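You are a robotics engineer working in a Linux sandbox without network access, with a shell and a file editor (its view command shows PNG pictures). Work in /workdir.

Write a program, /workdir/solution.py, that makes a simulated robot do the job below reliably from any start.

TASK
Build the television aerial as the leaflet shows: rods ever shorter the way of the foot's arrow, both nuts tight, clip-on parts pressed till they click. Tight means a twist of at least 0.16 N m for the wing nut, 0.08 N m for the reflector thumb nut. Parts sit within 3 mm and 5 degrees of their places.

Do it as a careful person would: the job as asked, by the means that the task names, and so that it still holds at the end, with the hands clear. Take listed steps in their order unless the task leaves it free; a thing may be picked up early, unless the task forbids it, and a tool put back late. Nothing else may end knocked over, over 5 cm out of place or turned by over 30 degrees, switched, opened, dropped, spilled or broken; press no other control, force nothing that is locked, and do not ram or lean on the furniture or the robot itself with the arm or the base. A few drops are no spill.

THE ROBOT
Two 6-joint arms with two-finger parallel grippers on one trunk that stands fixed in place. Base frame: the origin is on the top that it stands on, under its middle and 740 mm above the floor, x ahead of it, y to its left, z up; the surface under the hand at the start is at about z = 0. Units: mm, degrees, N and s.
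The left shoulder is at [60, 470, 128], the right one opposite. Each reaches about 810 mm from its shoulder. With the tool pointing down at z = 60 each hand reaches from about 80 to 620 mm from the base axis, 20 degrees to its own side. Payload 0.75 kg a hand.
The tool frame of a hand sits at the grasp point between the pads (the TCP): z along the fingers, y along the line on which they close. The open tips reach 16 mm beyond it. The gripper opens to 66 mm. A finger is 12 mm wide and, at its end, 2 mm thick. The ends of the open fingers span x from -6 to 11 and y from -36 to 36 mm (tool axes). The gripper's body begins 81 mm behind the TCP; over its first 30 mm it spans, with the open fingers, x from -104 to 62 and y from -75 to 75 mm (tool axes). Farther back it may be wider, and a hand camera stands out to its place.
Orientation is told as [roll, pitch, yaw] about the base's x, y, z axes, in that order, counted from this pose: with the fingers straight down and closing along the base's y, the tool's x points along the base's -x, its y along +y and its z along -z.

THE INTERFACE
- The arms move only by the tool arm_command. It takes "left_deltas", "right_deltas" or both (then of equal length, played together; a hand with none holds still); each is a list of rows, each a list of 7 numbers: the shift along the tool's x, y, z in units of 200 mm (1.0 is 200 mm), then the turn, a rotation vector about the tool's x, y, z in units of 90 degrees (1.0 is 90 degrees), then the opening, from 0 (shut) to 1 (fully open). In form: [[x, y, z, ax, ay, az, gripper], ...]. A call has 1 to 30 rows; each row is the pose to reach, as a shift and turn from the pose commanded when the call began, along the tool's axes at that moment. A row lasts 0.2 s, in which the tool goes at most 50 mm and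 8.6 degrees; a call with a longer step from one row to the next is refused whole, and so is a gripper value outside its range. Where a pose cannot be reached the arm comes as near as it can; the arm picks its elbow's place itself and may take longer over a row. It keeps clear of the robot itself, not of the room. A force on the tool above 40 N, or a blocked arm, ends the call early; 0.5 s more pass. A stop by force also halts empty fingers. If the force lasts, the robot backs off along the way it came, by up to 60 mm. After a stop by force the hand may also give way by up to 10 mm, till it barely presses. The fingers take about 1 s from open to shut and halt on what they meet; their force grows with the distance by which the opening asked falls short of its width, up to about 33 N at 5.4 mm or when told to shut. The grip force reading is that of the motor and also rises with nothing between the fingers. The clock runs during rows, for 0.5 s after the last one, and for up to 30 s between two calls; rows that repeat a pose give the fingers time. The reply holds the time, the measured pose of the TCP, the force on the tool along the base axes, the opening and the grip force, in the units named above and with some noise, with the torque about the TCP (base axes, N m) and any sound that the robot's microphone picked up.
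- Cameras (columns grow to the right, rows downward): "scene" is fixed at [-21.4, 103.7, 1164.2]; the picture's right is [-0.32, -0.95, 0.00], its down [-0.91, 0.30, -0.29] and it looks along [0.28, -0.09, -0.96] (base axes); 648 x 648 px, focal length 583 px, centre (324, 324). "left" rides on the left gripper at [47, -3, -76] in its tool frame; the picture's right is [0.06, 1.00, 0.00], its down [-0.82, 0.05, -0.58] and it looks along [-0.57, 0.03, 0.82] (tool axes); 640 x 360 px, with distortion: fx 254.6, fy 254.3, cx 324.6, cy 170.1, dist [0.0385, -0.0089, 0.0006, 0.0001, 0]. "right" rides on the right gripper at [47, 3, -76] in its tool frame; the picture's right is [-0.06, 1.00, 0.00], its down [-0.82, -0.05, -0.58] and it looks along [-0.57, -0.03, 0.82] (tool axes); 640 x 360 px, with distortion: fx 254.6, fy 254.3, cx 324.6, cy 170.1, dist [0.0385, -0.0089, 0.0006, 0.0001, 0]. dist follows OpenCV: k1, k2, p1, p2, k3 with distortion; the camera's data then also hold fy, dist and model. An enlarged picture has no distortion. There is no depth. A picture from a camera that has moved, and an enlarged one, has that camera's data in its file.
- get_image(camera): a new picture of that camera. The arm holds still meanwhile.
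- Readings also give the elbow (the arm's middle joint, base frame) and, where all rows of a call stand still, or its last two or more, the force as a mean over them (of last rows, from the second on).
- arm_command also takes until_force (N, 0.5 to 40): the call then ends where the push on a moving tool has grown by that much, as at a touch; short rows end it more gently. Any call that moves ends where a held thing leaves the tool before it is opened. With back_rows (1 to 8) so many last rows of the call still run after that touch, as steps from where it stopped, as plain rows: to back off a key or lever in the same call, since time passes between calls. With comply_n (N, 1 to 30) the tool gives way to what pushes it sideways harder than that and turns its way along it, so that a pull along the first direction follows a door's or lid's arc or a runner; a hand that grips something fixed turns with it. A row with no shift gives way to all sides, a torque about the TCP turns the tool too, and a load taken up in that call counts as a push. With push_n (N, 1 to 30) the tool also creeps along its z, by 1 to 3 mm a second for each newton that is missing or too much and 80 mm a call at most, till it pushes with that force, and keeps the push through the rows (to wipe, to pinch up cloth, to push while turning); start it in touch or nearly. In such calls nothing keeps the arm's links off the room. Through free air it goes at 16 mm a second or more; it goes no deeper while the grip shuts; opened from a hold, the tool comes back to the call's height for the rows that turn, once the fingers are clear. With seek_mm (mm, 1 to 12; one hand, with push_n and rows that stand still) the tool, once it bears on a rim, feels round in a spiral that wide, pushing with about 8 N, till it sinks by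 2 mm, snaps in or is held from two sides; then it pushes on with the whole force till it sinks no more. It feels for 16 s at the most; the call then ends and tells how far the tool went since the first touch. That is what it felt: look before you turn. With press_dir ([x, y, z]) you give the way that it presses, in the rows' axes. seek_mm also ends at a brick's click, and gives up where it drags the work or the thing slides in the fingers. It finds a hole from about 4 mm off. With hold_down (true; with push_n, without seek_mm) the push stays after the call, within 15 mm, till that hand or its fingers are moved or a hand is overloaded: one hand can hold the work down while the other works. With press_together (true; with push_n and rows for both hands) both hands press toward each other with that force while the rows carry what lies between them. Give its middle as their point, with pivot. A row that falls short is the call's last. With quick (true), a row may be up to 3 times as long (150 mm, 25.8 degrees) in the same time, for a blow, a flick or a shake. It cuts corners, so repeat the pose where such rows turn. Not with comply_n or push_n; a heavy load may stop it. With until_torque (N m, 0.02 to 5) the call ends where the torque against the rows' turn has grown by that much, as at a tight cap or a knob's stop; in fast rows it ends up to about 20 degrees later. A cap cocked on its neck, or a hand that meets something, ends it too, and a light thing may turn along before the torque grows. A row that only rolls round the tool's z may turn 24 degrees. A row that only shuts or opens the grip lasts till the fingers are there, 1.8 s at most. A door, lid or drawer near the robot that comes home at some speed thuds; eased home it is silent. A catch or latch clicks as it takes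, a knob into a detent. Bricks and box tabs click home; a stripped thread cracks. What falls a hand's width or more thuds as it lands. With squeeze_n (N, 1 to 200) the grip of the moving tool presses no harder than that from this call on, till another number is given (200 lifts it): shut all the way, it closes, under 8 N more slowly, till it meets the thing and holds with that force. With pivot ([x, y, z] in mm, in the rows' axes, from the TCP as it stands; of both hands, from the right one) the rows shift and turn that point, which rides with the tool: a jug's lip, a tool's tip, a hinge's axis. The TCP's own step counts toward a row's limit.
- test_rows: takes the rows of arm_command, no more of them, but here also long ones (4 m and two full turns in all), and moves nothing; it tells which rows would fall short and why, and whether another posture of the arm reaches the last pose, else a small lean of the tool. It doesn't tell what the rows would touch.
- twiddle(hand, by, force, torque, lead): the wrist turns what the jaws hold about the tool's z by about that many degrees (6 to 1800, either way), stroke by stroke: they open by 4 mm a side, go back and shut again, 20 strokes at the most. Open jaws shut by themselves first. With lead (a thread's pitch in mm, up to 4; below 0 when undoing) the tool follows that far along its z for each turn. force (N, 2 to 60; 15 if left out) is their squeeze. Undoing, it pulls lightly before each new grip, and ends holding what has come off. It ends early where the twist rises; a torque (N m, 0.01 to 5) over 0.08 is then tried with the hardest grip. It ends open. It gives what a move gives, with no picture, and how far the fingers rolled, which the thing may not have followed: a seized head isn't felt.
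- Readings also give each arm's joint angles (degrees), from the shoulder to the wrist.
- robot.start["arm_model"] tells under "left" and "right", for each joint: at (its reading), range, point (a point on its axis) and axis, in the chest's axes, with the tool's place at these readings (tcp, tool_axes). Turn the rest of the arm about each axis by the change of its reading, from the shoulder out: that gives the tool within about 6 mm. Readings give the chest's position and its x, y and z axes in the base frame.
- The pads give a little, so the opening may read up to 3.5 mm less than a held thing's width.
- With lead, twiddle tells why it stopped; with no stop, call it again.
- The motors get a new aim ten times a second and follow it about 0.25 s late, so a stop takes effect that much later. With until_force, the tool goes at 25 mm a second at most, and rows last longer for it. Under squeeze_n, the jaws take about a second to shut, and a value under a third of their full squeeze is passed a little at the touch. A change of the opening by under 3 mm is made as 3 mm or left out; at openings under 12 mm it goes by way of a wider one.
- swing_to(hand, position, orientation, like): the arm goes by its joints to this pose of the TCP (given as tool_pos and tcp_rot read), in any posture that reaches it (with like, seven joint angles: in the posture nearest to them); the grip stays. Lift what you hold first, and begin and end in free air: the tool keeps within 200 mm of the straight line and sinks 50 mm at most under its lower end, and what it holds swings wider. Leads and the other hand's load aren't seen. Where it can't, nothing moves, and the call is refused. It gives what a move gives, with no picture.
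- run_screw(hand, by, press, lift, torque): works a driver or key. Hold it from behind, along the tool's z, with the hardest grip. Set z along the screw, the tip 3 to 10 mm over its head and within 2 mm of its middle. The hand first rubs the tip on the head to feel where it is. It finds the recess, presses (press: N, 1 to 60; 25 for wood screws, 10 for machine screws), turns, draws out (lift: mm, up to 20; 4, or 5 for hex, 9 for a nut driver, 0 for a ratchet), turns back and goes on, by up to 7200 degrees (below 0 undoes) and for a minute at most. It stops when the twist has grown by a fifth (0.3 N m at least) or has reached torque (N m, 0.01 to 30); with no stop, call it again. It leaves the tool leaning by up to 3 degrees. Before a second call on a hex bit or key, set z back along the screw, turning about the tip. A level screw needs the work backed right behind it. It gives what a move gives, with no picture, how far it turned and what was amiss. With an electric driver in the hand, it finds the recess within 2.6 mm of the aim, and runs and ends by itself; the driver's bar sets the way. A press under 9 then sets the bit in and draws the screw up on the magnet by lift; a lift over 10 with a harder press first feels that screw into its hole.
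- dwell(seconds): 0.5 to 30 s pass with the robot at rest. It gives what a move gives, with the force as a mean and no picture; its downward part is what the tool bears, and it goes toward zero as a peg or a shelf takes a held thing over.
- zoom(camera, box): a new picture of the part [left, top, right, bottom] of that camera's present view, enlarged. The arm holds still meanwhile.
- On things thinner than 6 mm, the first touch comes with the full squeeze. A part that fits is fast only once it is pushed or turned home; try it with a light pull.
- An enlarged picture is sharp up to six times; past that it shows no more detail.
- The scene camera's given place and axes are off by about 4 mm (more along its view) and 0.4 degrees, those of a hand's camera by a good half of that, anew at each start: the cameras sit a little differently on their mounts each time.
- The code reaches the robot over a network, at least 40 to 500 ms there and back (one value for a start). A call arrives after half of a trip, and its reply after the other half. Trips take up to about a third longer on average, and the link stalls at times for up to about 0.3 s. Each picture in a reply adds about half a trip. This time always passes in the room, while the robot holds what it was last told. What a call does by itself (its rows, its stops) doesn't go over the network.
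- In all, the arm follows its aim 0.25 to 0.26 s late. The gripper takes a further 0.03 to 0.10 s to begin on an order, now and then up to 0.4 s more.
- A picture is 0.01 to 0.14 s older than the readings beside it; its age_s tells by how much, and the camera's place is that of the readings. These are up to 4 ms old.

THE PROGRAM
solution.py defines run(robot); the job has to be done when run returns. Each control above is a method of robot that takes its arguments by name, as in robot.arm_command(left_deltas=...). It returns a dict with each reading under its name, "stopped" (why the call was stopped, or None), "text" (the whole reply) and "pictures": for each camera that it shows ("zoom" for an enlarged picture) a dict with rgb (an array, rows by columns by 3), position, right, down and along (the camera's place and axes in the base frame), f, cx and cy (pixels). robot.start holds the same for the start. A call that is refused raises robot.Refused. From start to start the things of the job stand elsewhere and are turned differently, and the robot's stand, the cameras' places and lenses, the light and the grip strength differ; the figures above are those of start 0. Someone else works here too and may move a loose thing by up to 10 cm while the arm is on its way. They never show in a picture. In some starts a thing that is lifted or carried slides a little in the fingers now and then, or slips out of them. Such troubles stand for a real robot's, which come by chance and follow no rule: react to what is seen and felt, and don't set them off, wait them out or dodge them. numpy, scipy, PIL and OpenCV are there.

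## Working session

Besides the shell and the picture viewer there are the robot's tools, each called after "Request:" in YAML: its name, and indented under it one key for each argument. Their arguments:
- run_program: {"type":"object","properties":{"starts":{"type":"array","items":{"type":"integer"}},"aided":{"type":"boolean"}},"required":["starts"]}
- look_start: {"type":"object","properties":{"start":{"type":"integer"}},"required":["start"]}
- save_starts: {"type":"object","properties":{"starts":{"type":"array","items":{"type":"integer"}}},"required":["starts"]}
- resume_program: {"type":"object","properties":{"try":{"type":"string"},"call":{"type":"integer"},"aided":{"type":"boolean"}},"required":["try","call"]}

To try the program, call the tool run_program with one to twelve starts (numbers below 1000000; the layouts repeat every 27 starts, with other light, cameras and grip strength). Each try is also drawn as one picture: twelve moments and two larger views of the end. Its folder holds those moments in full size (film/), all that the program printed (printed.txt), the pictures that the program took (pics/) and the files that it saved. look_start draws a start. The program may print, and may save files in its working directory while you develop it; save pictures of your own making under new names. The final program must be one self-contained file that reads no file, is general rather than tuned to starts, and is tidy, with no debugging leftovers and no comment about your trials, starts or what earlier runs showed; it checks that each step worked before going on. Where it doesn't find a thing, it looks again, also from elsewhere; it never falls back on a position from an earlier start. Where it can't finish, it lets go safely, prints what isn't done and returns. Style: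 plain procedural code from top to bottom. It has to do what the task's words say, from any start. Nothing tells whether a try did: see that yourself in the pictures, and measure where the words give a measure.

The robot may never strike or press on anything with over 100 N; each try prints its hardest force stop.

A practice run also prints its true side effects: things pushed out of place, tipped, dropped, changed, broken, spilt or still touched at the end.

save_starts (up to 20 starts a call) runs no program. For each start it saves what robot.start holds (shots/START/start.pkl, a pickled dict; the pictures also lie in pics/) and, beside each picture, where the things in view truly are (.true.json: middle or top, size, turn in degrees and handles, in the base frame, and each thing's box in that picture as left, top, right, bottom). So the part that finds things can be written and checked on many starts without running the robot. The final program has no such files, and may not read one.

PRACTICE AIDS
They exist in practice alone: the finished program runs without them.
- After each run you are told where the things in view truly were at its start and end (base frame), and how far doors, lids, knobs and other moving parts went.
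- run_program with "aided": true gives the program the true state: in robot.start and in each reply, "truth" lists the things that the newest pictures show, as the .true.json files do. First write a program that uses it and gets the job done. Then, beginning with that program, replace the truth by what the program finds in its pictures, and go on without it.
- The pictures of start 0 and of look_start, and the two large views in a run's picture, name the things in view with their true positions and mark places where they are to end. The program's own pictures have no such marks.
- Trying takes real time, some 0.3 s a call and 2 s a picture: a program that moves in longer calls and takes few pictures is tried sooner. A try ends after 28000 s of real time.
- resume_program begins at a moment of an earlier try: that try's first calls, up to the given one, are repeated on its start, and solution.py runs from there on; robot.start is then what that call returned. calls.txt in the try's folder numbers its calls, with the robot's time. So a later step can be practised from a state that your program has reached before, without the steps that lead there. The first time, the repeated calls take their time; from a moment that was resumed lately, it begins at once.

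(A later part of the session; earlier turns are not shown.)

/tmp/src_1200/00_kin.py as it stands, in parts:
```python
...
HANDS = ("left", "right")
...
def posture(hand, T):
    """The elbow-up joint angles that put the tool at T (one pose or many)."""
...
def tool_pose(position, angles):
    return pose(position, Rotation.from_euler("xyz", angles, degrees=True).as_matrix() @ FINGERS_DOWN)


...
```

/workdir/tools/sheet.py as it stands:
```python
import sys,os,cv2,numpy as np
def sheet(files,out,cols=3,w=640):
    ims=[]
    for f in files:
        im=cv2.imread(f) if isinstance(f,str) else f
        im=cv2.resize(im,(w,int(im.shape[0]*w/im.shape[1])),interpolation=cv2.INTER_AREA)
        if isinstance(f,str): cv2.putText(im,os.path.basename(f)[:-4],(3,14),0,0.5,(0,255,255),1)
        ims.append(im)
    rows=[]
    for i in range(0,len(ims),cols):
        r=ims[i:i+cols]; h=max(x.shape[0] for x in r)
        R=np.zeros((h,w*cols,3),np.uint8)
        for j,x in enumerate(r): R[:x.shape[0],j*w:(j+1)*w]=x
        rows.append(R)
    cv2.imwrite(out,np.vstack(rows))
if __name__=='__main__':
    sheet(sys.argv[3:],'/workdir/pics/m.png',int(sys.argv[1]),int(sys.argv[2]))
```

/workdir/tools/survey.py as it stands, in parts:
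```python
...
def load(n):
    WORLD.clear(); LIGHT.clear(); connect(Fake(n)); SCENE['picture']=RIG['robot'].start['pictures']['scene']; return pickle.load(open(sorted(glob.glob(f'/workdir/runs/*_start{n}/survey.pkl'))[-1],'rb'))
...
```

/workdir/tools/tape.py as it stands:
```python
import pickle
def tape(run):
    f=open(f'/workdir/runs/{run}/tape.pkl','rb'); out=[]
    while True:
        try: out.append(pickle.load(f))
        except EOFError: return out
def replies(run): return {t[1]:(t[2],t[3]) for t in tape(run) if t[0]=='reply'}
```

```bash
cd /workdir; cat src/40_space.py src/50_arm.py
```

```text
# ---------------------------------------------------------------- the room, and what would touch what

WORLD = {}                             # name -> body, for all that stands on the bench
ARM = {hand: {} for hand in HANDS}     # what is known of each arm
FINGERS = {s: make_shape(finger_pieces(s, FINGER_HULL)) for s in (1, -1)}
FINGERS_SEEN = {s: make_shape(finger_pieces(s, FINGER_AS_SEEN)) for s in (1, -1)}
FINGERTIPS = {s: make_shape(finger_pieces(s, FINGER_AS_SEEN[:2])) for s in (1, -1)}
PALM = make_shape([block(46, 152, (-108, -70), "black"), block((20, 57), 26, (-88, -66), "black"),
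                   block((-105, -20), 54, (-132, -90), "black"), post(0, -235, -105, 76, "black", sides=8)], 5.0)
TURNING_PALM = make_shape([post(0, -135, -66, 215, "black", sides=12), post(0, -235, -135, 76, "black", sides=8)], 8.0)
UPPER_LINK = make_shape([tube((0, 0, 60), (0, 0, 300), 84, "black", sides=8),
                         tube((-20, 0, 300), (100, 0, 300), 100, "black", sides=8)], 15.0)
LOWER_LINK = make_shape([tube((0, 0, 0), (0, 0, 215), 70, "black", sides=8)], 10.0)
ARM_BASE = make_shape([post(0, 0, 14, 220, "black", sides=8), post(0, 14, 80, 144, "black", sides=8),
                       post(0, 80, 165, 130, "black", sides=8), block((-195, -60), 105, (0, 78), "black")], 5.0)
TRUNK = make_shape([post(0, 0, 55, 115, "black", sides=8), tube((0, 0, 30), (-150, 0, 760), 70, "black", sides=8)], 10.0)
WALLS = make_shape([block((-900, -835), (-700, 500), (0, 900), "white"), block(1800, (440, 500), (0, 900), "white")], 100.0)


def body_at(T, shape, **more):
    return {"T": T, "shape": shape, **more}


def robot_stands():
    stands = {hand: small_pose(ARM[hand]["model"][9:15]) for hand in HANDS}
    return [body_at(stands["left"], TRUNK)] + [body_at(T @ pose(SHOULDER[hand] * [1, 1, 0]), ARM_BASE) for hand, T in stands.items()]


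def fixtures():
    """What stands in the way besides the things on the bench."""
    return robot_stands() + ([body_at(WORLD["board"]["T"], WALLS)] if "board" in WORLD else [])


def finger_bodies(T, width, shapes=FINGERS):
    return [body_at(T @ pose(EY * s * width / 2), shape) for s, shape in shapes.items()]


def link_bodies(hand, q):
    model = ARM[hand]["model"]
    stand, frames = small_pose(model[9:15]), links(hand, q + joint_errors(model, q))
    return [body_at(stand @ frames[1], UPPER_LINK), body_at(stand @ frames[2], LOWER_LINK)]


def arm_bodies(hand):
    """The arm as it stands now, without what it holds."""
    arm = ARM[hand]
    return finger_bodies(arm["T"], arm["width"]) + [body_at(arm["T"], PALM)] + link_bodies(hand, arm["q"])


def standing(*but):
    """The things on the bench that no hand holds, but for the named ones."""
    held = [arm["held"] for arm in ARM.values()]
    return [body for name, body in WORLD.items() if name not in but and name not in held]


def middle(body):
    return apply(body["T"], body["shape"]["centre"])


def lowest(body):
    return (body["shape"]["corners"] @ body["T"][2, :3]).min() + body["T"][2, 3]


def clearance(movers, obstacles, enough):
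    """The least gap between the two lists of bodies (below zero: overlap), told up to enough."""
    least = enough
    if not obstacles:
        return least
    centres = np.array([middle(b) for b in obstacles])
    radii = np.array([b["shape"]["radius"] for b in obstacles])
    for mover in movers:
        apart = np.linalg.norm(centres - middle(mover), axis=1) - radii - mover["shape"]["radius"]
        for i in np.flatnonzero(apart < enough):
            for a, b in ((mover, obstacles[i]), (obstacles[i], mover)):
                shape, reach = b["shape"], max(least, 0)
                points = apply(inv(b["T"]) @ a["T"], a["shape"]["probes"])
                points = points[np.all((points > shape["low"] - reach) & (points < shape["high"] + reach), 1)]
                if len(points):
                    least = min(least, depth_outside(shape, points).min())
    return least


def hand_fits(hand, T, width, obstacles, margin, bulk=None):
    """Whether the fingers at T keep the margin, and the rest of the arm a wider one."""
    bulk = margin + 6 if bulk is None else bulk
    q = joints_for(hand, T)
    fingers, palm, (upper, lower) = finger_bodies(T, width), body_at(T, PALM), link_bodies(hand, q)
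    return (joint_room(q) > 0 and min(map(lowest, fingers)) > min(margin, 0.8) and lowest(palm) > bulk
            and clearance(fingers, obstacles, margin) >= margin and clearance([palm], obstacles, bulk) >= bulk
            and clearance([upper, lower], [b for b in obstacles if b["shape"] is not ARM_BASE], bulk) >= bulk
            and (q[4] < 60 or clearance([palm], [lower], 5) >= 5) and (q[2] < 130 or clearance([palm], [upper], 5) >= 5))


# ---------------------------------------------------------------- moving the arms
# Poses are true ones in the room; joint angles are as the motors read them.

RIG = {"heard": ""}
FULL_WIDTH = 66.0
PAD = np.array([3.0, 0.0, 16.0])   # the middle of the fingers' ends, in the tool's frame
REST = np.array([-8.0, -42.0, 122.0, 0.0, 95.0, 0.0])
STIFFNESS = np.array([43.0, 265.0, 227.0, 10.0, 37.0, 10.4])  # N m per radian
MODEL_SPREAD = np.array([3.0] * 6 + [0.5] * 3 + [12, 12, 2, 0.2, 0.2, 0.4] + [2, 2, 2, 0.3, 0.3, 0.3])


class Trouble(Exception):
    """A step has not worked."""


def small_pose(six):
    return pose(six[:3], cv2.Rodrigues(np.radians(six[3:]))[0])


def joint_errors(model, q):
    """What the joints truly stand at beyond their readings: a fixed part, and a droop under the arm's weight."""
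    upper, fore = np.sin(np.radians(q[..., 1] + 11)), np.sin(np.radians(q[..., 1] + q[..., 2]))
    tool, none = np.sin(np.radians(q[..., 1] + q[..., 2] + q[..., 4])), np.zeros_like(upper)
    droop = [none, model[6] * (0.6 * upper + 0.4 * fore), model[7] * fore, none, model[8] * tool, none]
    return model[:6] + np.stack(droop, -1)


def modelled_pose(hand, q, model):
    return small_pose(model[9:15]) @ links(hand, q + joint_errors(model, q))[-1] @ small_pose(model[15:])


def pose_for(hand, q):
    return ARM[hand]["trim"] @ modelled_pose(hand, q, ARM[hand]["model"])


def joints_for(hand, T):
    model = ARM[hand]["model"]
    q = posture(hand, inv(ARM[hand]["trim"] @ small_pose(model[9:15])) @ T @ inv(small_pose(model[15:])))
    return q - joint_errors(model, q - joint_errors(model, q))


def update_pose(hand):
    arm = ARM[hand]
    arm["T"] = pose_for(hand, arm["q"])
    if arm["held"]:
        WORLD[arm["held"]]["T"] = arm["T"] @ arm["grip"]


def forget_trim(hand):
    """Drops the correction that the camera has given to the hand's pose: it holds only near where it was measured."""
    ARM[hand]["trim"] = np.eye(4)
    update_pose(hand)


def take_readings(reply):
    RIG["heard"] += str(reply.get("heard", ""))
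    for hand, arm in ARM.items():
        arm["q"] = posture(hand, tool_pose(reply[hand + "_tool_pos"], reply[hand + "_tcp_rot"]))
        arm["width"] = reply[hand + "_grip_width"]
        arm["force"] = np.array(reply.get(hand + "_mean force", reply[hand + "_wrist_force"]))
        arm["torque"] = np.array(reply[hand + "_ft_torque"])
        update_pose(hand)
    return reply


def connect(robot):
    RIG["robot"] = robot
    for hand, arm in ARM.items():
        arm.update(model=np.zeros(len(MODEL_SPREAD)), trim=np.eye(4), held=None, hold=None, among=None, opening=FULL_WIDTH, known=False,
                   bias=np.zeros(6), samples=[])
    take_readings(robot.start)
    for hand, arm in ARM.items():
        lose_command(hand)
        arm["mount"] = inv(arm["T"]) @ camera_pose(robot.start["pictures"][hand])
    RIG["arms at start"] = arm_bodies("left") + arm_bodies("right") + fixtures()


def command_for(hand, q, way=0):
    """The command at which the joints come to rest at q, after turning this way (-1, 0 or 1 each) against friction."""
    reach = np.sin(np.radians(q[1] + 11))
    sag, sticking = np.array([0, 0.58 + 0.9 * reach, 0.37, 0, 0.05, 0]), np.array([0.17, 0.46 + 0.58 * reach, 0.37, 0.16, 0.16, 0.17])
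    return q - sag - ARM[hand]["bias"] + sticking * way


def lose_command(hand):
    """After a stop or a feeling move, the arm's command is only known to be near where the arm stands."""
    arm = ARM[hand]
    arm.update(goal=arm["q"], sent=command_for(hand, arm["q"]), known=False)


def row_for(start, T, opening):
    step = inv(start) @ T
    return [*(step[:3, 3] / 200), *(rotvec(step) / (np.pi / 2)), opening / FULL_WIDTH]


def play(hand, commands, **options):
    """Sends joint commands as rows of tool poses, with rows in between where a step is too long."""
    arm = ARM[hand]
    while len(commands):
        start, rows = links(hand, arm["sent"])[-1], []
        q, T = arm["sent"], start
        while len(commands) and len(rows) < 30 and gap(start, T)[1] < 150:
            mm, degrees = gap(T, links(hand, commands[0])[-1])
            only_roll = np.allclose(q[:5], commands[0][:5])
            parts = int(max(mm / 40, degrees / (22 if only_roll or options.get("quick") else 7.5))) + 1
            q = q + (commands[0] - q) / parts
            commands = commands[1:] if parts == 1 else commands
            T = links(hand, q)[-1]
            rows.append(row_for(start, T, arm["opening"]))
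        reply = take_readings(RIG["robot"].arm_command(**{hand + "_deltas": rows}, **options))
        arm["sent"] = q
        if reply["stopped"]:
            lose_command(hand)
            raise Trouble(f"the {hand} arm was stopped: {reply['stopped']}")


def leading(hand, postures):
    """Commands that take the joints through the postures, each a little ahead by what friction holds back."""
    turned, way, commands = ARM[hand]["q"], np.zeros(6), []
    for q in postures:
        moved = np.abs(q - turned) > (0.06, 0.15, 0.15, 0.1, 0.12, 0.1)
        way, turned = np.where(moved, np.sign(q - turned), way), np.where(moved, q, turned)
        commands.append(command_for(hand, q, way))
    return commands


def follow(hand, postures, free=True):
    """Goes through the postures and eases off at the end, so that the joints do not creep on."""
    arm, commands = ARM[hand], leading(hand, postures)
    arm["goal"] = postures[-1]
    play(hand, commands + commands[-1:] * 2 + [command_for(hand, postures[-1])])
    miss = arm["q"] - postures[-1]
    if free and arm["known"]:
        arm["bias"] = arm["bias"] + 0.1 * np.clip(miss, -0.4, 0.4)
    elif free:
        arm["sent"] = arm["sent"] + 0.6 * np.clip(miss, -1.5, 1.5)


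def line_postures(hand, start, end, pace):
    mm, degrees = gap(start, end)
    count = int(max(mm, 4 * degrees) / pace) + 1
    return list(joints_for(hand, np.array([between(start, end, (i + 1) / count) for i in range(count)])))


def move(hand, T, pace=8.0, free=True):
    """Goes to T in a straight line, at pace mm a row; free tells that nothing is touched there."""
    postures = line_postures(hand, pose_for(hand, ARM[hand]["goal"]), T, pace)
    if joint_room(np.array(postures)).min() < -4:
        raise Trouble(f"the {hand} arm does not reach that far")
    follow(hand, postures, free)


def settle(hand, T, within, free=True):
    """Goes to T, and again while the fingertips miss it by more than so many mm along the tool's axes."""
    for tries in range(6):
        miss = apply(inv(T) @ ARM[hand]["T"], PAD) - PAD
        if tries == 5 or np.all(np.abs(miss) < within) and gap(T, ARM[hand]["T"])[1] < 2.5:
            return miss
        if tries == 2:
            regain_command(hand)
        move(hand, T, 3.0, free)


def set_fingers(hand, width, **options):
    arm, width = ARM[hand], float(np.clip(width, 0, FULL_WIDTH))
    if width != arm["opening"] or width > arm["width"] + 5:
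        arm["opening"] = width
        play(hand, [arm["sent"]] * 2, **options)


def regain_command(hand):
    """Tells the arm anew which pose to hold, since commands that build on each other drift."""
    arm = ARM[hand]
    q = command_for(hand, arm["q"])
    T = links(hand, q)[-1]
    try:
        reply = take_readings(RIG["robot"].swing_to(hand=hand, position=T[:3, 3].tolist(), like=np.insert(q, 2, 0).tolist(),
                                                    orientation=tool_angles(T).tolist()))
    except RIG["robot"].Refused:
        return
    arm.update(goal=arm["q"], sent=q, known=not reply["stopped"])


def guard_allows(hand, T, back):
    """Near the robot's own body, asks whether the arm would go to T, coming along its fingers from so far back."""
    if clearance(finger_bodies(T, 30) + [body_at(T, PALM)], robot_stands(), 90) >= 90:
        return True
    ends = [command_for(hand, joints_for(hand, T @ pose(-mm * EZ))) for mm in (back, -8)]
    postures = np.vstack([np.linspace(ARM[hand]["sent"], raised(hand, ends[0], 110, -50), 11), ends])
    poses = links(hand, postures)[-1]
    rows = np.array([row_for(poses[0], T, 30) for T in poses[1:]])
    for before, row in zip(rows, rows[1:]):
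        row[3:6] = min(row[3:6], row[3:6] - 4 * unit(row[3:6]), key=lambda turn: np.linalg.norm(turn - before[3:6]))
    try:
        short = RIG["robot"].test_rows(**{hand + "_deltas": rows.tolist()}).get(hand + " hand would fall short", "")
    except RIG["robot"].Refused:
        return False
    return "other arm" in short or not any(row in short.split("(")[0] for row in ("11", "12"))


def joint_line(hand, a, b, spacing):
    """Postures from a to b, so close that no part of the hand or its load goes further than spacing."""
    arm = ARM[hand]
    lever = max(110, WORLD[arm["held"]]["shape"]["radius"]) if arm["held"] else 110
    poses = links(hand, np.linspace(a, b, 5))[-1]
    length = sum(mm + lever * np.radians(degrees) for mm, degrees in map(gap, poses, poses[1:]))
    return np.linspace(a, b, int(length / spacing) + 2)[1:]


def arm_at(hand, q):
    """The fingers, the palm and the two links of the arm in this posture, and then what it holds."""
    arm, T = ARM[hand], pose_for(hand, q)
    load = [body_at(T @ arm["grip"], SHAPES[arm["held"]])] if arm["held"] else []
    return finger_bodies(T, arm["width"]) + [body_at(T, PALM)] + link_bodies(hand, q) + load


def others_arm(hand):
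    return arm_at(OTHER[hand], ARM[OTHER[hand]]["q"])


def posture_is_free(hand, q, room):
    """Whether the arm and its load keep so far from all things, and twice as far from the other arm."""
    obstacles, mine = standing() + fixtures(), arm_at(hand, q)
    load = mine[5:]
    return (hand_fits(hand, mine[2]["T"], ARM[hand]["width"], obstacles, room, room)
            and clearance(mine, others_arm(hand), 2 * room) >= 2 * room
            and (not load or lowest(load[0]) >= room and clearance(load, obstacles + mine[3:5], room) >= room))


def route_is_free(hand, route, ends, margin):
    """Whether the arm keeps the margin all the way; near the ends (poses of the tool) less will do."""
    qs = np.vstack([joint_line(hand, a, b, 14) for a, b in zip(route, route[1:])])
    poses = pose_for(hand, qs)
    for i in np.argsort(np.arange(1, len(qs) + 1) * 0.618 % 1):
        from_end = min(mm + 2 * degrees for mm, degrees in (gap(poses[i], end) for end in ends))
        if from_end > 3 and not posture_is_free(hand, qs[i], min(margin, 0.5 + 0.2 * from_end)):
            return False
    return True


def raised(hand, q, rise, inward):
    """The posture with the wrist higher and nearer to the shoulder, and the tool as level as it was."""
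    T = links(hand, q)[-1]
    toward = unit((SHOULDER[hand] - T[:3, 3]) * [1, 1, 0])
    return np.clip(posture(hand, shifted(T, rise * EZ + inward * toward)), JOINT_RANGE[:, 0] + 1, JOINT_RANGE[:, 1] - 1)


def explored_route(hand, start, end, tries):
    """Grows a tree of free moves from either end, till the two can be joined."""
    trees, ends, dice = ([[start]], [[end]]), pose_for(hand, np.array([start, end])), np.random.default_rng(0)
    weights = np.array([1, 1, 1, 0.5, 0.5, 0.35])
    for _ in range(tries):
        aim = start + dice.random(6) * (end - start) + dice.normal(size=6) * 22 / weights
        aim, ways = np.clip(aim, JOINT_RANGE[:, 0] + 1, JOINT_RANGE[:, 1] - 1), []
        for tree in trees:
            way = min(tree, key=lambda way: np.linalg.norm((aim - way[-1]) * weights))
            step = aim - way[-1]
            q = way[-1] + step * min(1, dice.uniform(5, 35) / np.linalg.norm(step * weights))
            if route_is_free(hand, [way[-1], q], ends, 8):
                tree.append(way + [q])
            ways.append(tree[-1] if tree[-1][-1] is q else way)
        if route_is_free(hand, [ways[0][-1], ways[1][-1]], ends, 8):
            return ways[0] + ways[1][::-1]
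    return None


def find_route(hand, start, end, apart, tries):
    """Postures that lead from start to end: by the shortest of some plain detours, or else by exploring."""
    if clearance(arm_at(hand, end), others_arm(hand), apart) < apart or not posture_is_free(hand, end, 0.5):
        return None
    detours = [(0, 0), (50, 0), (100, 30), (160, 70), (60, 100), (220, 140), (140, 200), (120, -70)]
    ups, downs = ([[raised(hand, q, *detour)] if any(detour) else [] for detour in detours] for q in (start, end))
    routes = [[start] + a + b + [end] for a, b in itertools.product(ups, downs)]
    routes += [[start] + a + [np.r_[a[0][:5], end[5]]] + b + [end] for a, b in zip(ups[1:], downs[1:])]
    routes += [[start] + a + [np.r_[b[0][:5], start[5]]] + b + [end] for a, b in zip(ups[1:], downs[1:])]
    routes.sort(key=lambda route: np.abs(np.diff(route, axis=0))[:, :3].sum())
    ends = pose_for(hand, np.array([start, end]))
    free = (route for margin in (22, 10) for route in routes if route_is_free(hand, route, ends, margin))
    return next(free, None) or explored_route(hand, start, end, tries)


def try_travel(hand, T, tries=0, ask_for_way=True):
    """Takes the hand through free air to T; the other arm makes way if it has to. Tells whether there is a way."""
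    arm, other = ARM[hand], OTHER[hand]
    end = joints_for(hand, T)
    if arm["known"] and np.abs(end - arm["goal"]).max() < 0.5:
        return True
    if np.linalg.norm(T[:3, 3] - arm["T"][:3, 3]) > 100:
        forget_trim(hand)
        end = joints_for(hand, T)
    may_ask = ask_for_way and not ARM[other]["held"] and not ARM[other]["among"] and not resting(other)
    route = may_ask and find_route(hand, arm["goal"], end, 50, 0)
    if not route and may_ask:
        try_travel(other, rest_pose(other), tries, False)
    route = route or find_route(hand, arm["goal"], end, 18, tries)
    if not route:
        return False
    regain_command(hand)
    postures = []
    for a, b in zip(route, route[1:]):
        shares = np.linspace(0, 1, len(joint_line(hand, a, b, 24 if arm["held"] else 32)) + 3)[1:]
        postures += [a + (b - a) * (0.5 - 0.5 * np.cos(np.pi * t)) for t in shares]
    follow(hand, postures)
    if np.abs(arm["q"] - end).max() > 4:
        lose_command(hand)
        raise Trouble(f"the {hand} arm has not arrived")
    return True


def travel(hand, T):
    if not try_travel(hand, T, 400):
        raise Trouble(f"the {hand} arm has no free way")


def travel_to_any(hand, poses):
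    """Takes the hand to the first of the poses to which there is a way, and opens it there. Tells whether there is one."""
    first, again = itertools.tee(itertools.islice((T for T in poses if guard_allows(hand, T, 0)), 6))
    arrived = any(try_travel(hand, T) for T in first) or any(try_travel(hand, T, 150) for T in itertools.islice(again, 2))
    if arrived:
        set_fingers(hand, FULL_WIDTH)
    return arrived


def rest_pose(hand):
    return modelled_pose(hand, REST, ARM[hand]["model"])


def resting(hand):
    return np.abs(ARM[hand]["goal"] - REST).max() < 3


def rest(hand):
    if not resting(hand):
        travel(hand, rest_pose(hand))
```

```bash
cd /workdir; cat src/60_look.py src/75_survey.py src/90_job.py
```

```text
# ---------------------------------------------------------------- taking pictures

SCENE = {}   # the fixed camera
POOR_EYES = []   # places from which a hand's camera has not made things out
BENCH = np.array([(x, y, z) for x in (10, 620) for y in (-700, 600) for z in (0, 60)], float)


def zoom(camera, box):
    return RIG["robot"].zoom(camera=camera, box=[round(float(edge), 1) for edge in box])["pictures"]["zoom"]


def scene_view(points=BENCH, scale=3):
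    """The fixed camera's view of all the points, pieced together from enlarged pictures."""
    whole, side = SCENE["picture"], 648 // scale
    centre = np.array([whole["cx"], whole["cy"]])
    pixels = project({"f": whole["f"], "centre": centre}, apply(inv(SCENE["T"]), points))
    low, high = np.clip(pixels.min(0), 0, 640).astype(int), np.clip(pixels.max(0) + 1, 8, 648).astype(int)
    hull, size = cv2.convexHull(pixels.astype(np.float32)), np.maximum(high - low, 8) * scale
    image = np.zeros((size[1], size[0], 3), np.uint8)
    for corner in itertools.product(*(np.minimum(range(a, max(b, a + 1), side), 648 - side) for a, b in zip(low, high))):
        square = np.float32(corner + side * np.array([(0, 0), (1, 0), (1, 1), (0, 1)]))
        if cv2.intersectConvexConvex(hull, square)[0] > 0:
            tile = zoom("scene", [*corner, *square[2]])
            gain = whole["f"] * scale / tile["f"]
            shift = (centre - low) * scale - 0.5 - gain * (np.array([tile["cx"], tile["cy"]]) - 0.5)
            cv2.warpAffine(tile["rgb"], np.c_[gain * np.eye(2), np.round(shift, 2)], tuple(size.tolist()), image,
                           cv2.INTER_NEAREST, cv2.BORDER_TRANSPARENT)
    cx, cy = (centre - low) * scale
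    view = make_view({"rgb": image, "f": whole["f"] * scale, "cx": cx, "cy": cy}, SCENE)
    view["blind"] = arm_bodies("left") + arm_bodies("right") + robot_stands()
    return view


def hand_camera(hand):
    arm = ARM[hand]
    return {"T": arm["T"] @ arm["mount"], "hand": hand, "q": arm["q"]}


def hand_view(camera, aim=None, size=None):
    """A hand camera's view of so many mm round the aim, or all that it sees."""
    box = [0, 0, 640, 360]
    if aim is not None:
        local = apply(inv(camera["T"]), aim)
        flat = local[:2] / max(local[2], 1)
        pixel = np.array([324.6, 170.1]) + 254.5 * flat * (1 + 0.035 * min(flat @ flat, 2))
        half = np.clip(0.5 * size * 254.5 / max(local[2], 1), 30, 180) * np.array([16 / 9, 1])
        pixel = np.clip(pixel, half, np.array([640, 360]) - half)
        box = [*(pixel - half), *(pixel + half)]
    return dict(make_view(zoom(camera["hand"], box), camera), blind=blind_spots(camera))


def blind_spots(camera):
    """What of the robot may hide things from a hand's camera; its own fingers go with the camera."""
    arm = ARM[camera["hand"]]
    fingers = finger_bodies(inv(arm["mount"]), arm["width"], FINGERS_SEEN)
    other = arm_bodies(OTHER[camera["hand"]])
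    return ([dict(body, rides=True, halo=1.0) for body in fingers]
            + [dict(body, halo=2.0) for body in other] + robot_stands())


def letdowns(eyes):
    """How often the view from about each of these places has been of no use."""
    return sum((np.linalg.norm(eyes - eye, axis=-1) < 55 for eye in POOR_EYES), np.zeros(eyes.shape[:-1]))


def viewpoints(hand, aim, distances, elevations, points=()):
    """The reachable tool poses from which the hand's camera sees the aim, and as many of the points as can be."""
    arm, poses = ARM[hand], []
    rays = [inv(arm["mount"] @ pose(R=rot(EX, pitch))) for pitch in ((8, 21) if len(points) else (8,))]
    for distance, elevation, azimuth, ray in itertools.product(distances, elevations, range(0, 360, 20), rays):
        back = rot(EZ, azimuth) @ rot(EY, -elevation) @ EX
        T = frame(aim + distance * back, rot(EZ, azimuth) @ EY, -back)
        poses.append(T @ joint_turn(2, np.arange(0, 360, 30)) @ ray)
    poses = np.concatenate(poses)
    qs = joints_for(hand, poses)
    poses, qs = poses[joint_room(qs) > 3], qs[joint_room(qs) > 3]
    cost = np.abs(qs - arm["q"]) @ [1, 1, 1, 0.5, 0.5, 0.2] + 8 * np.maximum(15 - joint_room(qs), 0) + 1.5 * np.abs(qs[:, 3])
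    cost += 250 * letdowns((poses @ arm["mount"])[:, :3, 3])
    if len(points):
        screens = [body for body in standing() + fixtures() if np.linalg.norm(middle(body) - aim) < 120 + body["shape"]["radius"]]
        shares = np.array([seen_share(hand, T, FULL_WIDTH, points, screens) for T in poses])
        good = shares > 0.55 * shares.max(initial=0)
        poses, cost = poses[good], (cost - 700 * shares)[good]
    return poses[np.argsort(cost)]


def seen_share(hand, T, width, points, screens):
    """Which share of the points the hand's camera would see with the tool at T."""
    camera = T @ ARM[hand]["mount"]
    local = apply(inv(camera), points)
    inside = np.all(np.abs(local[:, :2]) < local[:, 2:] * [1.05, 0.6], 1)
    return np.mean(inside & in_sight(camera[:3, 3], points, finger_bodies(T, width - 3, FINGERS_SEEN) + screens))


def in_sight(eye, points, bodies):
    free = np.ones(len(points), bool)
    for body in bodies:
        free &= ~hidden(points, eye, body, -0.3)
    return free


def go_and_look(hand, aim, distances=(270,), elevations=(70, 55), points=(), margin=30):
    """Takes the hand to where its camera sees the aim from above. Tells whether there is such a place."""
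    obstacles, mount = standing() + fixtures(), ARM[hand]["mount"]
    return travel_to_any(hand, (T for T in viewpoints(hand, aim, distances, elevations, points)
                                if T[2, 3] > 15 + 4 * margin and hand_fits(hand, T, FULL_WIDTH, obstacles, margin)
                                and in_sight((T @ mount)[:3, 3], np.array([aim + 30 * EZ]), fixtures()).all()))


# ---------------------------------------------------------------- the survey: what lies where, and how the arms truly stand

REJECTED = []   # (name, place) of what looked like a part from afar, but was none


def look_for(views, names):
    """Searches the views for the parts; those found go into the world. A view tells the "area" that it shows."""
    levels = [(view, level_view(view, *view["area"], 1.0 if view["camera"] is SCENE else 0.7)) for view in views if "area" in view]
    for name in names:
        known, spots, chosen = [body for other, body in WORLD.items() if other != name], [], []
        for view, level in levels:
            spots += [(strength, view, spot) for strength, spot in seeds(dict(level, free=free_pixels(level, known)), name, 4)]
        for _, view, spot in sorted(spots, key=lambda s: -s[0]):
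            if (sum(np.linalg.norm(spot - other) < 20 for _, other in chosen) < 2
                    and not any(name == other and np.linalg.norm((spot - place)[:2]) < 25 for other, place in REJECTED)):
                chosen.append((view, spot))
        for batch in (chosen[:2], chosen[2:4], chosen[4:8]):
            body = recognise(views, name, batch, known)
            if body and body["shown"] > 0.45 and body["score"] > max(0.86, WORLD.get(name, {}).get("score", 0)):
                WORLD[name] = body
                if body["score"] > 1.05:
                    break
    if "foot" in names and "foot" in WORLD:
        T = WORLD["foot"]["T"]
        WORLD["foot"]["T"] = pose([*T[:2, 3], 8], frame(T[:3, 3], T[:3, 1], EZ)[:3, :3])


def missing():
    return [name for name in LOOKS if name not in WORLD]


def register(view, degrees):
    """Finds the pose of a hand's camera, which may be off by so many degrees, from the known things."""
    camera, bodies, results = view["camera"], standing(), []
    start = camera["T"]
    for roll in range(-degrees, degrees + 1, 2):
        camera["T"] = start @ pose(R=rot(EZ, roll))
        outlines = [outline(view, body, bodies, 60) for body in bodies]
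        pixels, normals = (np.vstack([o[k] for o in outlines]) for k in (1, 2))
        if len(pixels) < 30:
            continue
        right, down = np.degrees(best_shift(view, pixels, normals, (0.03 + 0.024 * degrees) * view["f"]) / (1.15 * view["f"]))
        camera["T"] = camera["T"] @ pose(R=rot(EY, -right) @ rot(EX, down))
        fit([view], bodies, [camera], [tie(None, camera, 2 + 2 * degrees, 1 + degrees / 2)], rounds=(14, 10, 6, 3), most=80)
        results.append((sum(b["matched"] * b["seen"] for b in bodies) / (30 + sum(b["seen"] for b in bodies)), camera["T"]))
    share, camera["T"] = max(results, key=lambda result: result[0], default=(0, start))
    return share > 0.45


def mount_from(view):
    """Where the camera sits on its hand, going by the fingertips in its view."""
    arm, camera = ARM[view["camera"]["hand"]], view["camera"]
    tool = {"T": camera["T"] @ inv(arm["mount"])}
    tips = finger_bodies(tool["T"], arm["width"], FINGERTIPS)
    ties = [tie(None, tool, 3, 0.3)] + [tie(tool, tip, (0.01, 0.05, 0.01), 0.01) for tip in tips]
    fit([dict(view, blind=())], tips, [tool] + tips, ties, rounds=(22, 12, 6, 3))
    return inv(tool["T"]) @ camera["T"]


def fit_model(hand):
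    """Fits the arm's errors to the camera poses that have been measured."""
    arm = ARM[hand]
    qs = np.array([camera["q"] for camera in arm["samples"]])
    seen = np.array([inv(camera["T"]) for camera in arm["samples"]])
    slack = np.diag([0.7] * 3 + [np.radians(0.12)] * 3) ** 2
    weights = np.array([np.linalg.inv(np.linalg.cholesky(camera["doubt"] + slack)) for camera in arm["samples"]])

    def misfit(scaled):
        errors = seen @ modelled_pose(hand, qs, scaled * MODEL_SPREAD) @ arm["mount"]
        errors = np.hstack([errors[:, :3, 3], Rotation.from_matrix(errors[:, :3, :3]).as_rotvec()])
        return np.r_[np.einsum("nij,nj->ni", weights, errors).ravel(), scaled]

    arm["model"] = least_squares(misfit, arm["model"] / MODEL_SPREAD, loss="soft_l1", f_scale=2.0).x * MODEL_SPREAD
    update_pose(hand)


def adjust_all(views):
    """Fits all cameras and all things to all the views at once, and the arms to the cameras."""
    cameras = list({id(view["camera"]): view["camera"] for view in views if view["camera"] is not SCENE}.values())
    bodies = standing()
    ties = [tie(None, camera, 8, 2) for camera in cameras] + [tie(None, SCENE, 5, 0.5)]
    for name, body in WORLD.items():
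        flat = {"board": (0.01, 0.01), "tray": (3, 1), "leaflet": (5, 1), "foot": (3, 1)}.get(name)
        ties.append(tie(None, body, (flat[0], flat[0], 0.02), (0.02, 0.02, flat[1])) if flat else rest_tie(body))
    information, _ = fit(views, bodies, cameras + [SCENE] + bodies, ties, rounds=(7, 3), most=150)
    doubts = np.linalg.inv(information)
    for i, camera in enumerate(cameras):
        camera["doubt"] = doubts[6 * i:6 * i + 6, 6 * i:6 * i + 6]
    for hand in {camera["hand"] for camera in cameras}:
        fit_model(hand)


def complete(views):
    """Brings all views into agreement, drops what they do not bear out and looks for what is missing."""
    adjust_all(views)
    for name in LOOKS:
        if name in WORLD and WORLD[name]["matched"] < 0.62:
            del WORLD[name]
    if missing():
        look_for(views, missing())
    adjust_all(views)


def learn_from(view):
    """Uses a hand's wide view to know the arm better. Tells whether it was of use."""
    camera = view["camera"]
    arm = ARM[camera["hand"]]
    if not (len(arm["samples"]) > 1 and register(view, 2) or register(view, 4 if len(arm["samples"]) > 2 else 8)):
        return False
    camera["doubt"] = np.diag([1.5] * 3 + [np.radians(0.3)] * 3) ** 2
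    arm["samples"].append(camera)
    fit_model(camera["hand"])
    return True


def scan_aims(hand):
    """Spots spread over the hand's half of the bench, first those with most known things round them."""
    board, s = WORLD["board"]["T"][:3, 3], -SIDE[hand]
    aims = [np.array([x, y, 10.0]) for x, y in ((board[0] + 25, board[1] + 70 * s), (board[0] + 50, board[1] + 300 * s),
                                                (board[0] + 40, board[1] + 430 * s), (190, 300 * s), (200, 60 * s))]
    return sorted(aims, key=lambda aim: -min(3, sum(np.linalg.norm(middle(b) - aim) < 170 for b in standing("board"))))


def survey():
    """Finds the things on the bench and calibrates both arms."""
    picture = RIG["robot"].start["pictures"]["scene"]
    SCENE.update(picture=picture, T=camera_pose(picture))
    for hand in HANDS:
        rest(hand)
    views = [dict(scene_view(), area=(BENCH.min(0), BENCH.max(0)))]
    find_fixtures(views[0])
    look_for(views, missing())
    for hand in HANDS:
        mounts = []
        for aim in scan_aims(hand):
            if go_and_look(hand, aim):
                camera = hand_camera(hand)
                wide, close = hand_view(camera), dict(hand_view(camera, aim, 260), area=(aim - 230, aim + 230))
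                mounts.append(mount_from(close))
                ARM[hand]["mount"] = mounts[np.argmin([sum(gap(a, b)[0] for b in mounts) for a in mounts])]
                wide["blind"] = close["blind"] = blind_spots(camera)
                if learn_from(wide):
                    views += [wide, close]
        rest(hand)
        if len(ARM[hand]["samples"]) < 3:
            raise Trouble(f"the {hand} camera does not see enough of the bench")
    complete(views)


# ---------------------------------------------------------------- the job

SETBACKS = (Trouble, ArithmeticError, LookupError, ValueError)


def attempt(what, step, *arguments):
    """Tells whether the step has worked; if not, prints why."""
    try:
        step(*arguments)
    except (*SETBACKS, RIG["robot"].Refused) as trouble:
        print(f"{what}: {trouble}")
        return False
    return True


def set_down_here(hand):
    """The last resort: lowers what is held till it stands on something, and lets go."""
    arm = ARM[hand]
    if arm["held"]:
        body = WORLD[arm["held"]]
        things = standing() + fixtures()
        drops = np.arange(0, lowest(body), 2.0)
        drop = next((mm for mm in drops if clearance([body_at(shifted(body["T"], -mm * EZ), body["shape"])], things, 1) < 1), lowest(body))
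        attempt("setting down", farthest_move, hand, -drop * EZ, 3.0)
        let_go(hand, arm["width"] + 10)


def empty_hands():
    for hand in HANDS:
        if not any(attempt("putting back", empty_hand, hand) for _ in range(3)):
            attempt("letting go", set_down_here, hand)


def do_step(name, tries):
    if tries:
        take_stock()
    else:
        RIG["heard"] = ""
    if name not in FITTED:
        for other in shut_in_by(name) if tries < 3 else ():
            put_aside(other)
        fit_part(name)
    if name in NUTS:
        tighten(name)
    press_home(name)


def build():
    """Goes through the leaflet's steps, each till it has worked. Gives the parts that are not done."""
    to_do = list(STEPS)
    while to_do:
        for tries in range(8):
            if attempt(to_do[0], do_step, to_do[0], tries):
                break
            empty_hands()
        else:
            break
        to_do.pop(0)
    return to_do


def prepare():
    WORLD.clear()
    survey()
    for name in missing():
        if name not in WORLD:
            search(name)
    WORLD["foot"]["group"] = "aerial"


def run(robot):
    connect(robot)
    to_do = build() if any(attempt("survey", prepare) for _ in range(3)) else list(STEPS)
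    for hand in HANDS:
        attempt("going to rest", rest, hand)
    print("Not done: " + ", ".join(to_do) if to_do else "The aerial is built.")
```

```bash
cd /workdir; cat tools/dev.py tools/replay.py; cat runs/044_start37/calls.txt; ls shots | tr '\n' ' '
```

```text
import sys,os,json,pickle,glob,time
sys.path.insert(0,'/workdir/tools')
from sheet import sheet
DIMS=json.load(open('/workdir/dims.json')) if os.path.exists('/workdir/dims.json') else {}
USED={}
def P(name,v):
    v=DIMS.get(name,v); USED[name]=v; return v
for _f in sorted(glob.glob('/workdir/src/*.py')): exec(compile(open(_f).read(),_f,'exec'))
np.set_printoptions(precision=2,suppress=True,linewidth=200)
def draw(view,bodies,others=(),gamma=0.7,most=1500):
    im=(255*(np.clip(view['image'][...,::-1],0,255)/255.)**gamma).astype(np.uint8).copy()
    for b in bodies:
        i,px,n,d=outline(view,b,list(bodies)+list(others),most)
        for u,v in np.round(px).astype(int): im[v,u]=(255,0,255)
    return im
from dev import *
def load_ck(path):
    d = pickle.load(open(path, "rb"))
    WORLD.clear(); WORLD.update({k: dict(v, shape=SHAPES[k]) for k, v in d["world"].items()})
    for h in HANDS: ARM[h].clear(); ARM[h].update(d["arm"][h])
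    SCENE.update(d["scene"]); LIGHT.update(d["light"]); REJECTED[:] = d["rejected"]; FITTED[:] = d["fitted"]
def load_pic(f):
    j=json.load(open(f[:-4]+'.json')); j['rgb']=cv2.imread(f)[...,::-1]; return j
COL={'mast':(0,255,255),'foot':(0,255,0),'boom':(255,0,255)}
def big(view,box,k,bodies=None,gamma=0.55):
    x0,y0,x1,y1=box
    im=(255*(np.clip(view['image'][y0:y1,x0:x1,::-1],0,255)/255.)**gamma).astype(np.uint8)
    im=cv2.resize(im,None,fx=k,fy=k,interpolation=cv2.INTER_CUBIC)
    for n,b in WORLD.items():
        if bodies is not None and n not in bodies or not shows(view,b): continue
        for u,v in outline(view,b,list(WORLD.values()),3000)[1]:
            cv2.circle(im,(int((u-x0+.5)*k),int((v-y0+.5)*k)),1,COL.get(n,(0,0,255)),-1)
    return im

def pic_of(run,call):
    """the picture taken by this call"""
    zs=[int(l.split()[0]) for l in open(f'/workdir/runs/{run}/calls.txt') if l.split()[-1] in('zoom','get_image')]
    fs=sorted((f for f in glob.glob(f'/workdir/runs/{run}/pics/*.png') if not os.path.basename(f).startswith('000_')),key=lambda f:int(os.path.basename(f).split('_')[0]))
    assert len(zs)==len(fs),(len(zs),len(fs))
    return load_pic(fs[zs.index(call)])

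from tape import tape, replies
def load_state(d):
    WORLD.clear(); WORLD.update({k: dict(v, shape=SHAPES[k]) for k, v in d["world"].items()})
    for h in HANDS: ARM[h].clear(); ARM[h].update(d["arm"][h])
    SCENE.update(d["scene"]); LIGHT.update(d["light"]); REJECTED[:] = d["rejected"]; FITTED[:] = d["fitted"]; POOR_EYES[:] = d["poor"]; SHUNNED.update(d["shunned"])
def at_enter(run,n,fn):
    t=[t for t in tape(run) if t[0]=='enter' and t[1]<=n and t[2]==fn][-1]; load_state(t[4]); return t[3]
def at_observe(run,n,k=0):
    ts=[t for t in tape(run) if t[0]=='observe' and t[1]==n]; t=ts[k]; load_state(t[5]); cams={}; views=[]
    for call,c in t[2]:
        cam=cams.setdefault(c['hand'],dict(c)); views.append(dict(make_view(pic_of(run,call),cam),blind=blind_spots(cam)))
    return views,t[3],t[4]
import dev
def no_guard(): dev.guard_allows=lambda *a: True
1 2.5 s swing_to
2 5.6 s arm_command
0 1 10 11 12 13 14 15 16 17 18 19 2 3 4 5 6 7 8 9 
```

```bash
cd /workdir; cat tools/tape.py; cat exp/harness.py; cat exp/x1.py; python - <<'E'
import sys; sys.path.insert(0,'tools')
from replay import *
for s in range(20):
    d=pickle.load(open(f'shots/{s}/start.pkl','rb'))
    print(s,[posture(h,tool_pose(d[h+'_tool_pos'],d[h+'_tcp_rot'])).round(0) for h in HANDS], np.round(d['left_tool_pos']),np.round(d['right_tool_pos']))
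E
```

```text
import pickle
def tape(run):
    f=open(f'/workdir/runs/{run}/tape.pkl','rb'); out=[]
    while True:
        try: out.append(pickle.load(f))
        except EOFError: return out
def replies(run): return {t[1]:(t[2],t[3]) for t in tape(run) if t[0]=='reply'}


# ================= development harness (not part of the final program)
import pickle, time, traceback, os, json, sys, functools
np.set_printoptions(precision=2, suppress=True, linewidth=200)
DEV = {"n": 0, "pic": 0}
LOG = open("log.txt", "w", buffering=1)
def log(*a): print(f"[{DEV['n']}]", *a, file=LOG)
TAPE = open("tape.pkl", "wb")
def keep(x): pickle.dump(x, TAPE); TAPE.flush()
def state():
    return dict(n=DEV["n"], world={k: {a: b for a, b in v.items() if a != "shape"} for k, v in WORLD.items()}, arm=ARM, scene={"T": SCENE["T"]},
                light=LIGHT, rejected=REJECTED, fitted=FITTED, heard=RIG['heard'], poor=POOR_EYES, shunned=SHUNNED)
_zoom, _make_view = zoom, make_view
def zoom(camera, box): r = _zoom(camera, box); r["call"] = DEV["n"]; return r
def make_view(picture, camera): return dict(_make_view(picture, camera), call=picture.get("call"))
class Proxy:
    def __init__(s, robot): s.r = robot; s.start = robot.start; s.Refused = robot.Refused
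    def __getattr__(s, name):
        def call(**k):
            DEV["n"] += 1
            try: r = getattr(s.r, name)(**k)
            except s.Refused as x: keep(("reply", DEV["n"], name, None)); log("   ! refused", name, str(x)[:150]); raise
            keep(("reply", DEV["n"], name, {a: b for a, b in r.items() if a not in ("pictures", "text")}))
            if name not in ("zoom", "get_image"):
                extra = {a: b for a, b in r.items() if not a.startswith(("left_", "right_", "chest", "left joints", "right joints", "every")) and a not in ("text", "pictures", "clock", "truth") and b}
                if extra: log("   !", name, str(extra)[:90 if name == "test_rows" else 600])
                DEV["text"] = r["text"]
            return r
        return call
def checkpoint(label):
    pickle.dump(dict(state(), scene=SCENE), open(f"ck_{label}.pkl".replace(" ", "_"), "wb"))
    log("checkpoint", label)
def restore(path, robot):
    d = pickle.load(open(path, "rb")); RIG["robot"] = robot
    WORLD.clear(); WORLD.update({k: dict(v, shape=SHAPES[k]) for k, v in d["world"].items()})
    for h in HANDS: ARM[h].clear(); ARM[h].update({"among": None, "hold": None, **d["arm"][h]})
    SCENE.update(d["scene"]); LIGHT.update(d["light"]); REJECTED[:] = d["rejected"]; FITTED[:] = d["fitted"]; DEV["n"] = d["n"]; RIG["heard"] = d.get("heard", ""); POOR_EYES[:] = d.get("poor", [])
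def drawn(view, bodies):
    im = (255 * (np.clip(view["image"][..., ::-1], 0, 255) / 255.) ** 0.7).astype(np.uint8).copy()
    for b in bodies:
        if shows(view, b):
            for u, v in np.round(outline(view, b, list(WORLD.values()), 1200)[1]).astype(int): im[v, u] = (255, 0, 255)
    return im
def brief(v):
    if isinstance(v, np.ndarray) and v.shape == (4, 4): return f"T{v[:3,3].round(1)}"
    if isinstance(v, dict) and "last" in v: return f"leg({brief(v['from'])} -> {brief(v['to'])} last {v['last']})"
    if isinstance(v, dict) and "opening" in v:
        T = v["T"] @ v["hold"]["T"]
        return f"{v['hold']['hand']} w{v['hold']['width']}/{v['opening']:.0f} at {v['T'][:3,3].round()} lean {np.degrees(np.arccos(-T[2,2])):.0f} up {v['T'][2,2]:.1f} out {v['out'][2]:.0f} q{joint_room(joints_for(v['hold']['hand'], T)):.0f}"
    if isinstance(v, dict): return "{..}"
    if isinstance(v, (list, tuple)) and len(v) and isinstance(v[0], (dict, np.ndarray)): return f"[{len(v)}]"
    return str(np.round(v, 2) if isinstance(v, (float, np.ndarray)) else v)
def traced(name):
    f = globals()[name]
    def g(*a, **k):
        if name in ("inspect", "search", "plan", "take_stock", "reach_part", "do_step"): keep(("enter", DEV["n"], name, a, state()))
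        log(">", name, *map(brief, a), *(f"{x}={brief(y)}" for x, y in k.items()))
        try: r = f(*a, **k)
        except Trouble as e: log("<", name, "TROUBLE", e); raise
        if r is not None: log("<", name, brief(r))
        return r
    globals()[name] = g
_observe = observe
def observe(views, loose=None, search=0.0):
    for b in WORLD.values(): b["seen"] = 0
    old = {k: b["T"] for k, b in WORLD.items()}; tools = {h: ARM[h]["T"] for h in HANDS}; grips = {h: ARM[h].get("grip") for h in HANDS}
    keep(("observe", DEV["n"], [(v.get("call"), {a: v["camera"][a] for a in ("T", "hand", "q")}) for v in views], loose, search, state()))
    DEV["tried"] = []; weakest = _observe(views, loose, search)
    hands = sorted({v["camera"]["hand"] for v in views})
    log("  observe", f"Q{weakest:.2f}", "/".join(DEV["tried"]) if len(DEV["tried"]) > 1 else "", " ".join(f"{h} d{ARM[h]['T'][:3,3]-tools[h][:3,3]}/{gap(tools[h],ARM[h]['T'])[1]:.1f}" for h in hands),
        " ".join(f"{k}:{b['support']:.2f}x{b['seen']}" for k, b in WORLD.items() if b["seen"] and (k == loose or k in FITTED and len(hands) == 2 or any(k == ARM[h]["held"] for h in hands))),
        f"moved {middle(WORLD[loose])-apply(old[loose],SHAPES[loose]['centre'])}/{gap(old[loose],WORLD[loose]['T'])[1]:.1f}" if loose else "")
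    for h in hands:
        if ARM[h]["held"]:
            n = ARM[h]["held"]; e = ARM[h]["grip"] @ ARM[h]["hold"]["T"]
            log("     grip", apply(e, PAD) - PAD, np.degrees(rotvec(e)), "width", ARM[h]["width"])
    ims = [cv2.resize(drawn(v, WORLD.values()), (640, 358)) for v in views][:4]
    ims += [ims[0] * 0] * (len(ims) % 2)
    cv2.imwrite(f"o{DEV['n']:04d}.jpg", np.vstack([np.hstack(ims[i:i + 2]) for i in range(0, len(ims), 2)]))
    return weakest
_supports = supports
def supports(*a): r = _supports(*a); DEV["tried"].append(f"{100 * min(r):.0f}"); return r
_settle = settle
def settle(hand, T, within, free=True):
    n = DEV["n"]; r = _settle(hand, T, within, free)
    if DEV["n"] > n: log("  settle", DEV["n"] - n, "calls, miss", r, f"{gap(T, ARM[hand]['T'])[1]:.1f} bias", ARM[hand]["bias"], "F", ARM[hand]["force"])
    return r
_recognise = recognise
def recognise(views, name, *a, **k):
    r = _recognise(views, name, *a, **k)
    if r and k.get("also"): log("  recognise", name, {x: round(float(r[x]), 2) for x in ("score", "support", "colour", "shown")}, "off", np.round(gap(r["T"], k["also"][0]), 1))
    return r
_offset = offset
def offset(name, turn):
    r = _offset(name, turn); log("  offset", name, r[:3, 3], np.degrees(rotvec(r))); return r
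def finish():
    checkpoint("end")
    log("cpu", round(time.process_time())); print("calls", DEV["n"], "cpu", round(time.process_time()))
for _n in "inspect search plan pick_up put_down put_aside take_stock let_go lower_into_place press turn_nut reach_part do_step explored_route found_on_aerial".split(): traced(_n)
_travel_to_any = travel_to_any
def travel_to_any(hand, poses):
    r = _travel_to_any(hand, poses)
    if not r: log("  NOWHERE", sys._getframe(1).f_code.co_name, hand)
    return r
_measure_seat = measure_seat
def measure_seat(name, astray):
    r = _measure_seat(name, astray); log("  SEAT", name, astray, r[:3, 3], np.degrees(rotvec(r)), f"{WORLD[name]['support']:.2f}"); return r
_follow_aerial = follow_aerial
def follow_aerial(view):
    T = WORLD["foot"]["T"]; _follow_aerial(view); log("  AERIAL moved", np.round(gap(T, WORLD["foot"]["T"]), 1), f"{WORLD['foot']['matched']:.2f}")
_play = play
def play(hand, commands, **options):
    _play(hand, commands, **options)
    who = sys._getframe(1).f_code.co_name; a = ARM[hand]
    if who == "press": log("    press F", a["force"], "z", pad_point(hand).round(1), "w", a["width"])
    if who == "swivel" and a["opening"] == 0: DEV.setdefault("tw", []).append(f"{-a['torque'] @ a['T'][:3, 2]:.2f}"); DEV["w"] = a["width"]
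    if who == "swivel" and a["opening"] > 0 and len(DEV.get("tw", [])) > 17: log("    twist", *DEV.pop("tw"), "pad", pad_point(hand).round(1), DEV["w"])
_let_go = let_go
def let_go(hand, opening):
    if DEV.get("tw"): log("    twist", *DEV.pop("tw"), "pad", pad_point(hand).round(1))
    _let_go(hand, opening)
def attempt(what, step, *arguments):
    try:
        step(*arguments)
    except Exception as trouble:
        log("FAILED", what, trouble); print(f"[{DEV['n']}] {what}: {trouble}")
        if not isinstance(trouble, Trouble): traceback.print_exc(limit=-2); traceback.print_exc(file=LOG)
        DEV["fails"] = DEV.get("fails", 0) + 1; checkpoint(f"fail{DEV['fails']}")
        if DEV["fails"] > DEV.get("most", 9): raise KeyboardInterrupt
        return False
    if step in (do_step, prepare) and not (what == 'survey' and len(FITTED) > 1): checkpoint(what); DEV.setdefault("done", []).append(what)
    if what == DEV.get("last"): raise KeyboardInterrupt
    return True
_run = run
def run(robot):
    global connect, prepare, do_step
    if os.path.exists("/workdir/resume.txt"):
        connect = lambda robot: restore(open("/workdir/resume.txt").read().strip(), robot)
        prepare = lambda: None
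        step = do_step
        do_step = lambda name, tries: None if name in FITTED and not (name in NUTS and name == FITTED[-1] and (tries or DEV.get("retighten"))) else step(name, tries)
    try: _run(Proxy(robot))
    except KeyboardInterrupt: print("given up after", FITTED[-1])
    finish()
DEV["most"] = 8
0 [array([ 55.,  35.,  34.,   0., 112.,  55.]), array([31.,  2., 85., -0., 94., 30.])] [347.  61. 244.] [ 374. -285.  243.]
1 [array([52., 17., 69., -0., 95., 52.]), array([ 51.,  10.,  66.,  -0., 104.,  50.])] [330. 122. 221.] [ 314. -161.  284.]
2 [array([ 54.,  25.,  56.,  -0., 100.,  53.]), array([-0., -4., 97., -0., 88., -0.])] [342.  88. 221.] [ 396. -471.  216.]
3 [array([ 52.,  19.,  58.,  -0., 104.,  52.]), array([39.,  2., 89., -0., 90., 39.])] [332. 120. 261.] [ 344. -236.  222.]
4 [array([ 52.,  17.,  58.,   0., 105.,  52.]), array([ 49.,   2.,  75.,  -0., 104.,  49.])] [328. 129. 272.] [ 294. -197.  295.]
5 [array([ 56.,  43.,  25.,  -0., 113.,  56.]), array([20., -0., 87., -0., 94., 19.])] [351.  36. 220.] [ 393. -351.  245.]
6 [array([ 56.,  43.,  26.,  -0., 113.,  56.]), array([ 37.,  -6.,  82.,  -0., 105.,  37.])] [351.  37. 220.] [ 310. -280.  308.]
7 [array([ 56.,  42.,  25.,  -0., 113.,  56.]), array([20., -5., 91., -0., 95., 20.])] [351.  36. 222.] [ 372. -359.  254.]
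8 [array([53., 24., 58., -0., 99., 53.]), array([42., 11., 77.,  0., 93., 41.])] [340.  93. 220.] [ 368. -196.  222.]
9 [array([ 63.,  36.,  38.,  -0., 107.,  63.]), array([ 37.,  -5.,  83.,  -0., 103.,  37.])] [288.  16. 221.] [ 315. -275.  296.]
10 [array([ 63.,  35.,  40.,   0., 107.,  63.]), array([ 0., -4., 97., -0., 87., -0.])] [288.  18. 220.] [ 396. -470.  214.]
11 [array([ -0.,  -3.,  81.,  -0., 103.,  -0.]), array([ 12., -11.,  88.,  -0., 103.,  12.])] [397. 470. 293.] [ 348. -409.  298.]
12 [array([52., 18., 66.,  0., 96., 52.]), array([-0., -4., 98., -0., 87., -0.])] [333. 116. 221.] [ 395. -471.  214.]
13 [array([52., 17., 69., -0., 95., 52.]), array([-0., -4., 97.,  0., 88., -0.])] [330. 124. 221.] [ 395. -470.  216.]
14 [array([ 56.,  46.,  20.,  -0., 116.,  56.]), array([ 26., -14.,  87.,  -0., 108.,  26.])] [351.  32. 220.] [ 303. -353.  323.]
15 [array([52., 18., 67., -0., 96., 52.]), array([ 0., -4., 97., -0., 88., -0.])] [333. 118. 221.] [ 396. -470.  216.]
16 [array([ 61.,  25.,  46.,  -0., 110.,  61.]), array([-0., -4., 87.,  0., 98., -0.])] [281.  65. 272.] [ 396. -471.  266.]
17 [array([ 51.,  16.,  59.,   0., 105.,  51.]), array([41., 10., 78., -0., 93., 41.])] [326. 135. 275.] [ 367. -199.  222.]
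18 [array([ 63.,  36.,  37.,  -0., 108.,  63.]), array([ 37.,  -8.,  85.,  -0., 103.,  37.])] [288.  14. 220.] [ 307. -284.  298.]
19 [array([54., 24., 58., -0., 99., 53.]), array([ 50.,   5.,  70.,  -0., 106.,  50.])] [340.  92. 221.] [ 301. -185.  298.]
```

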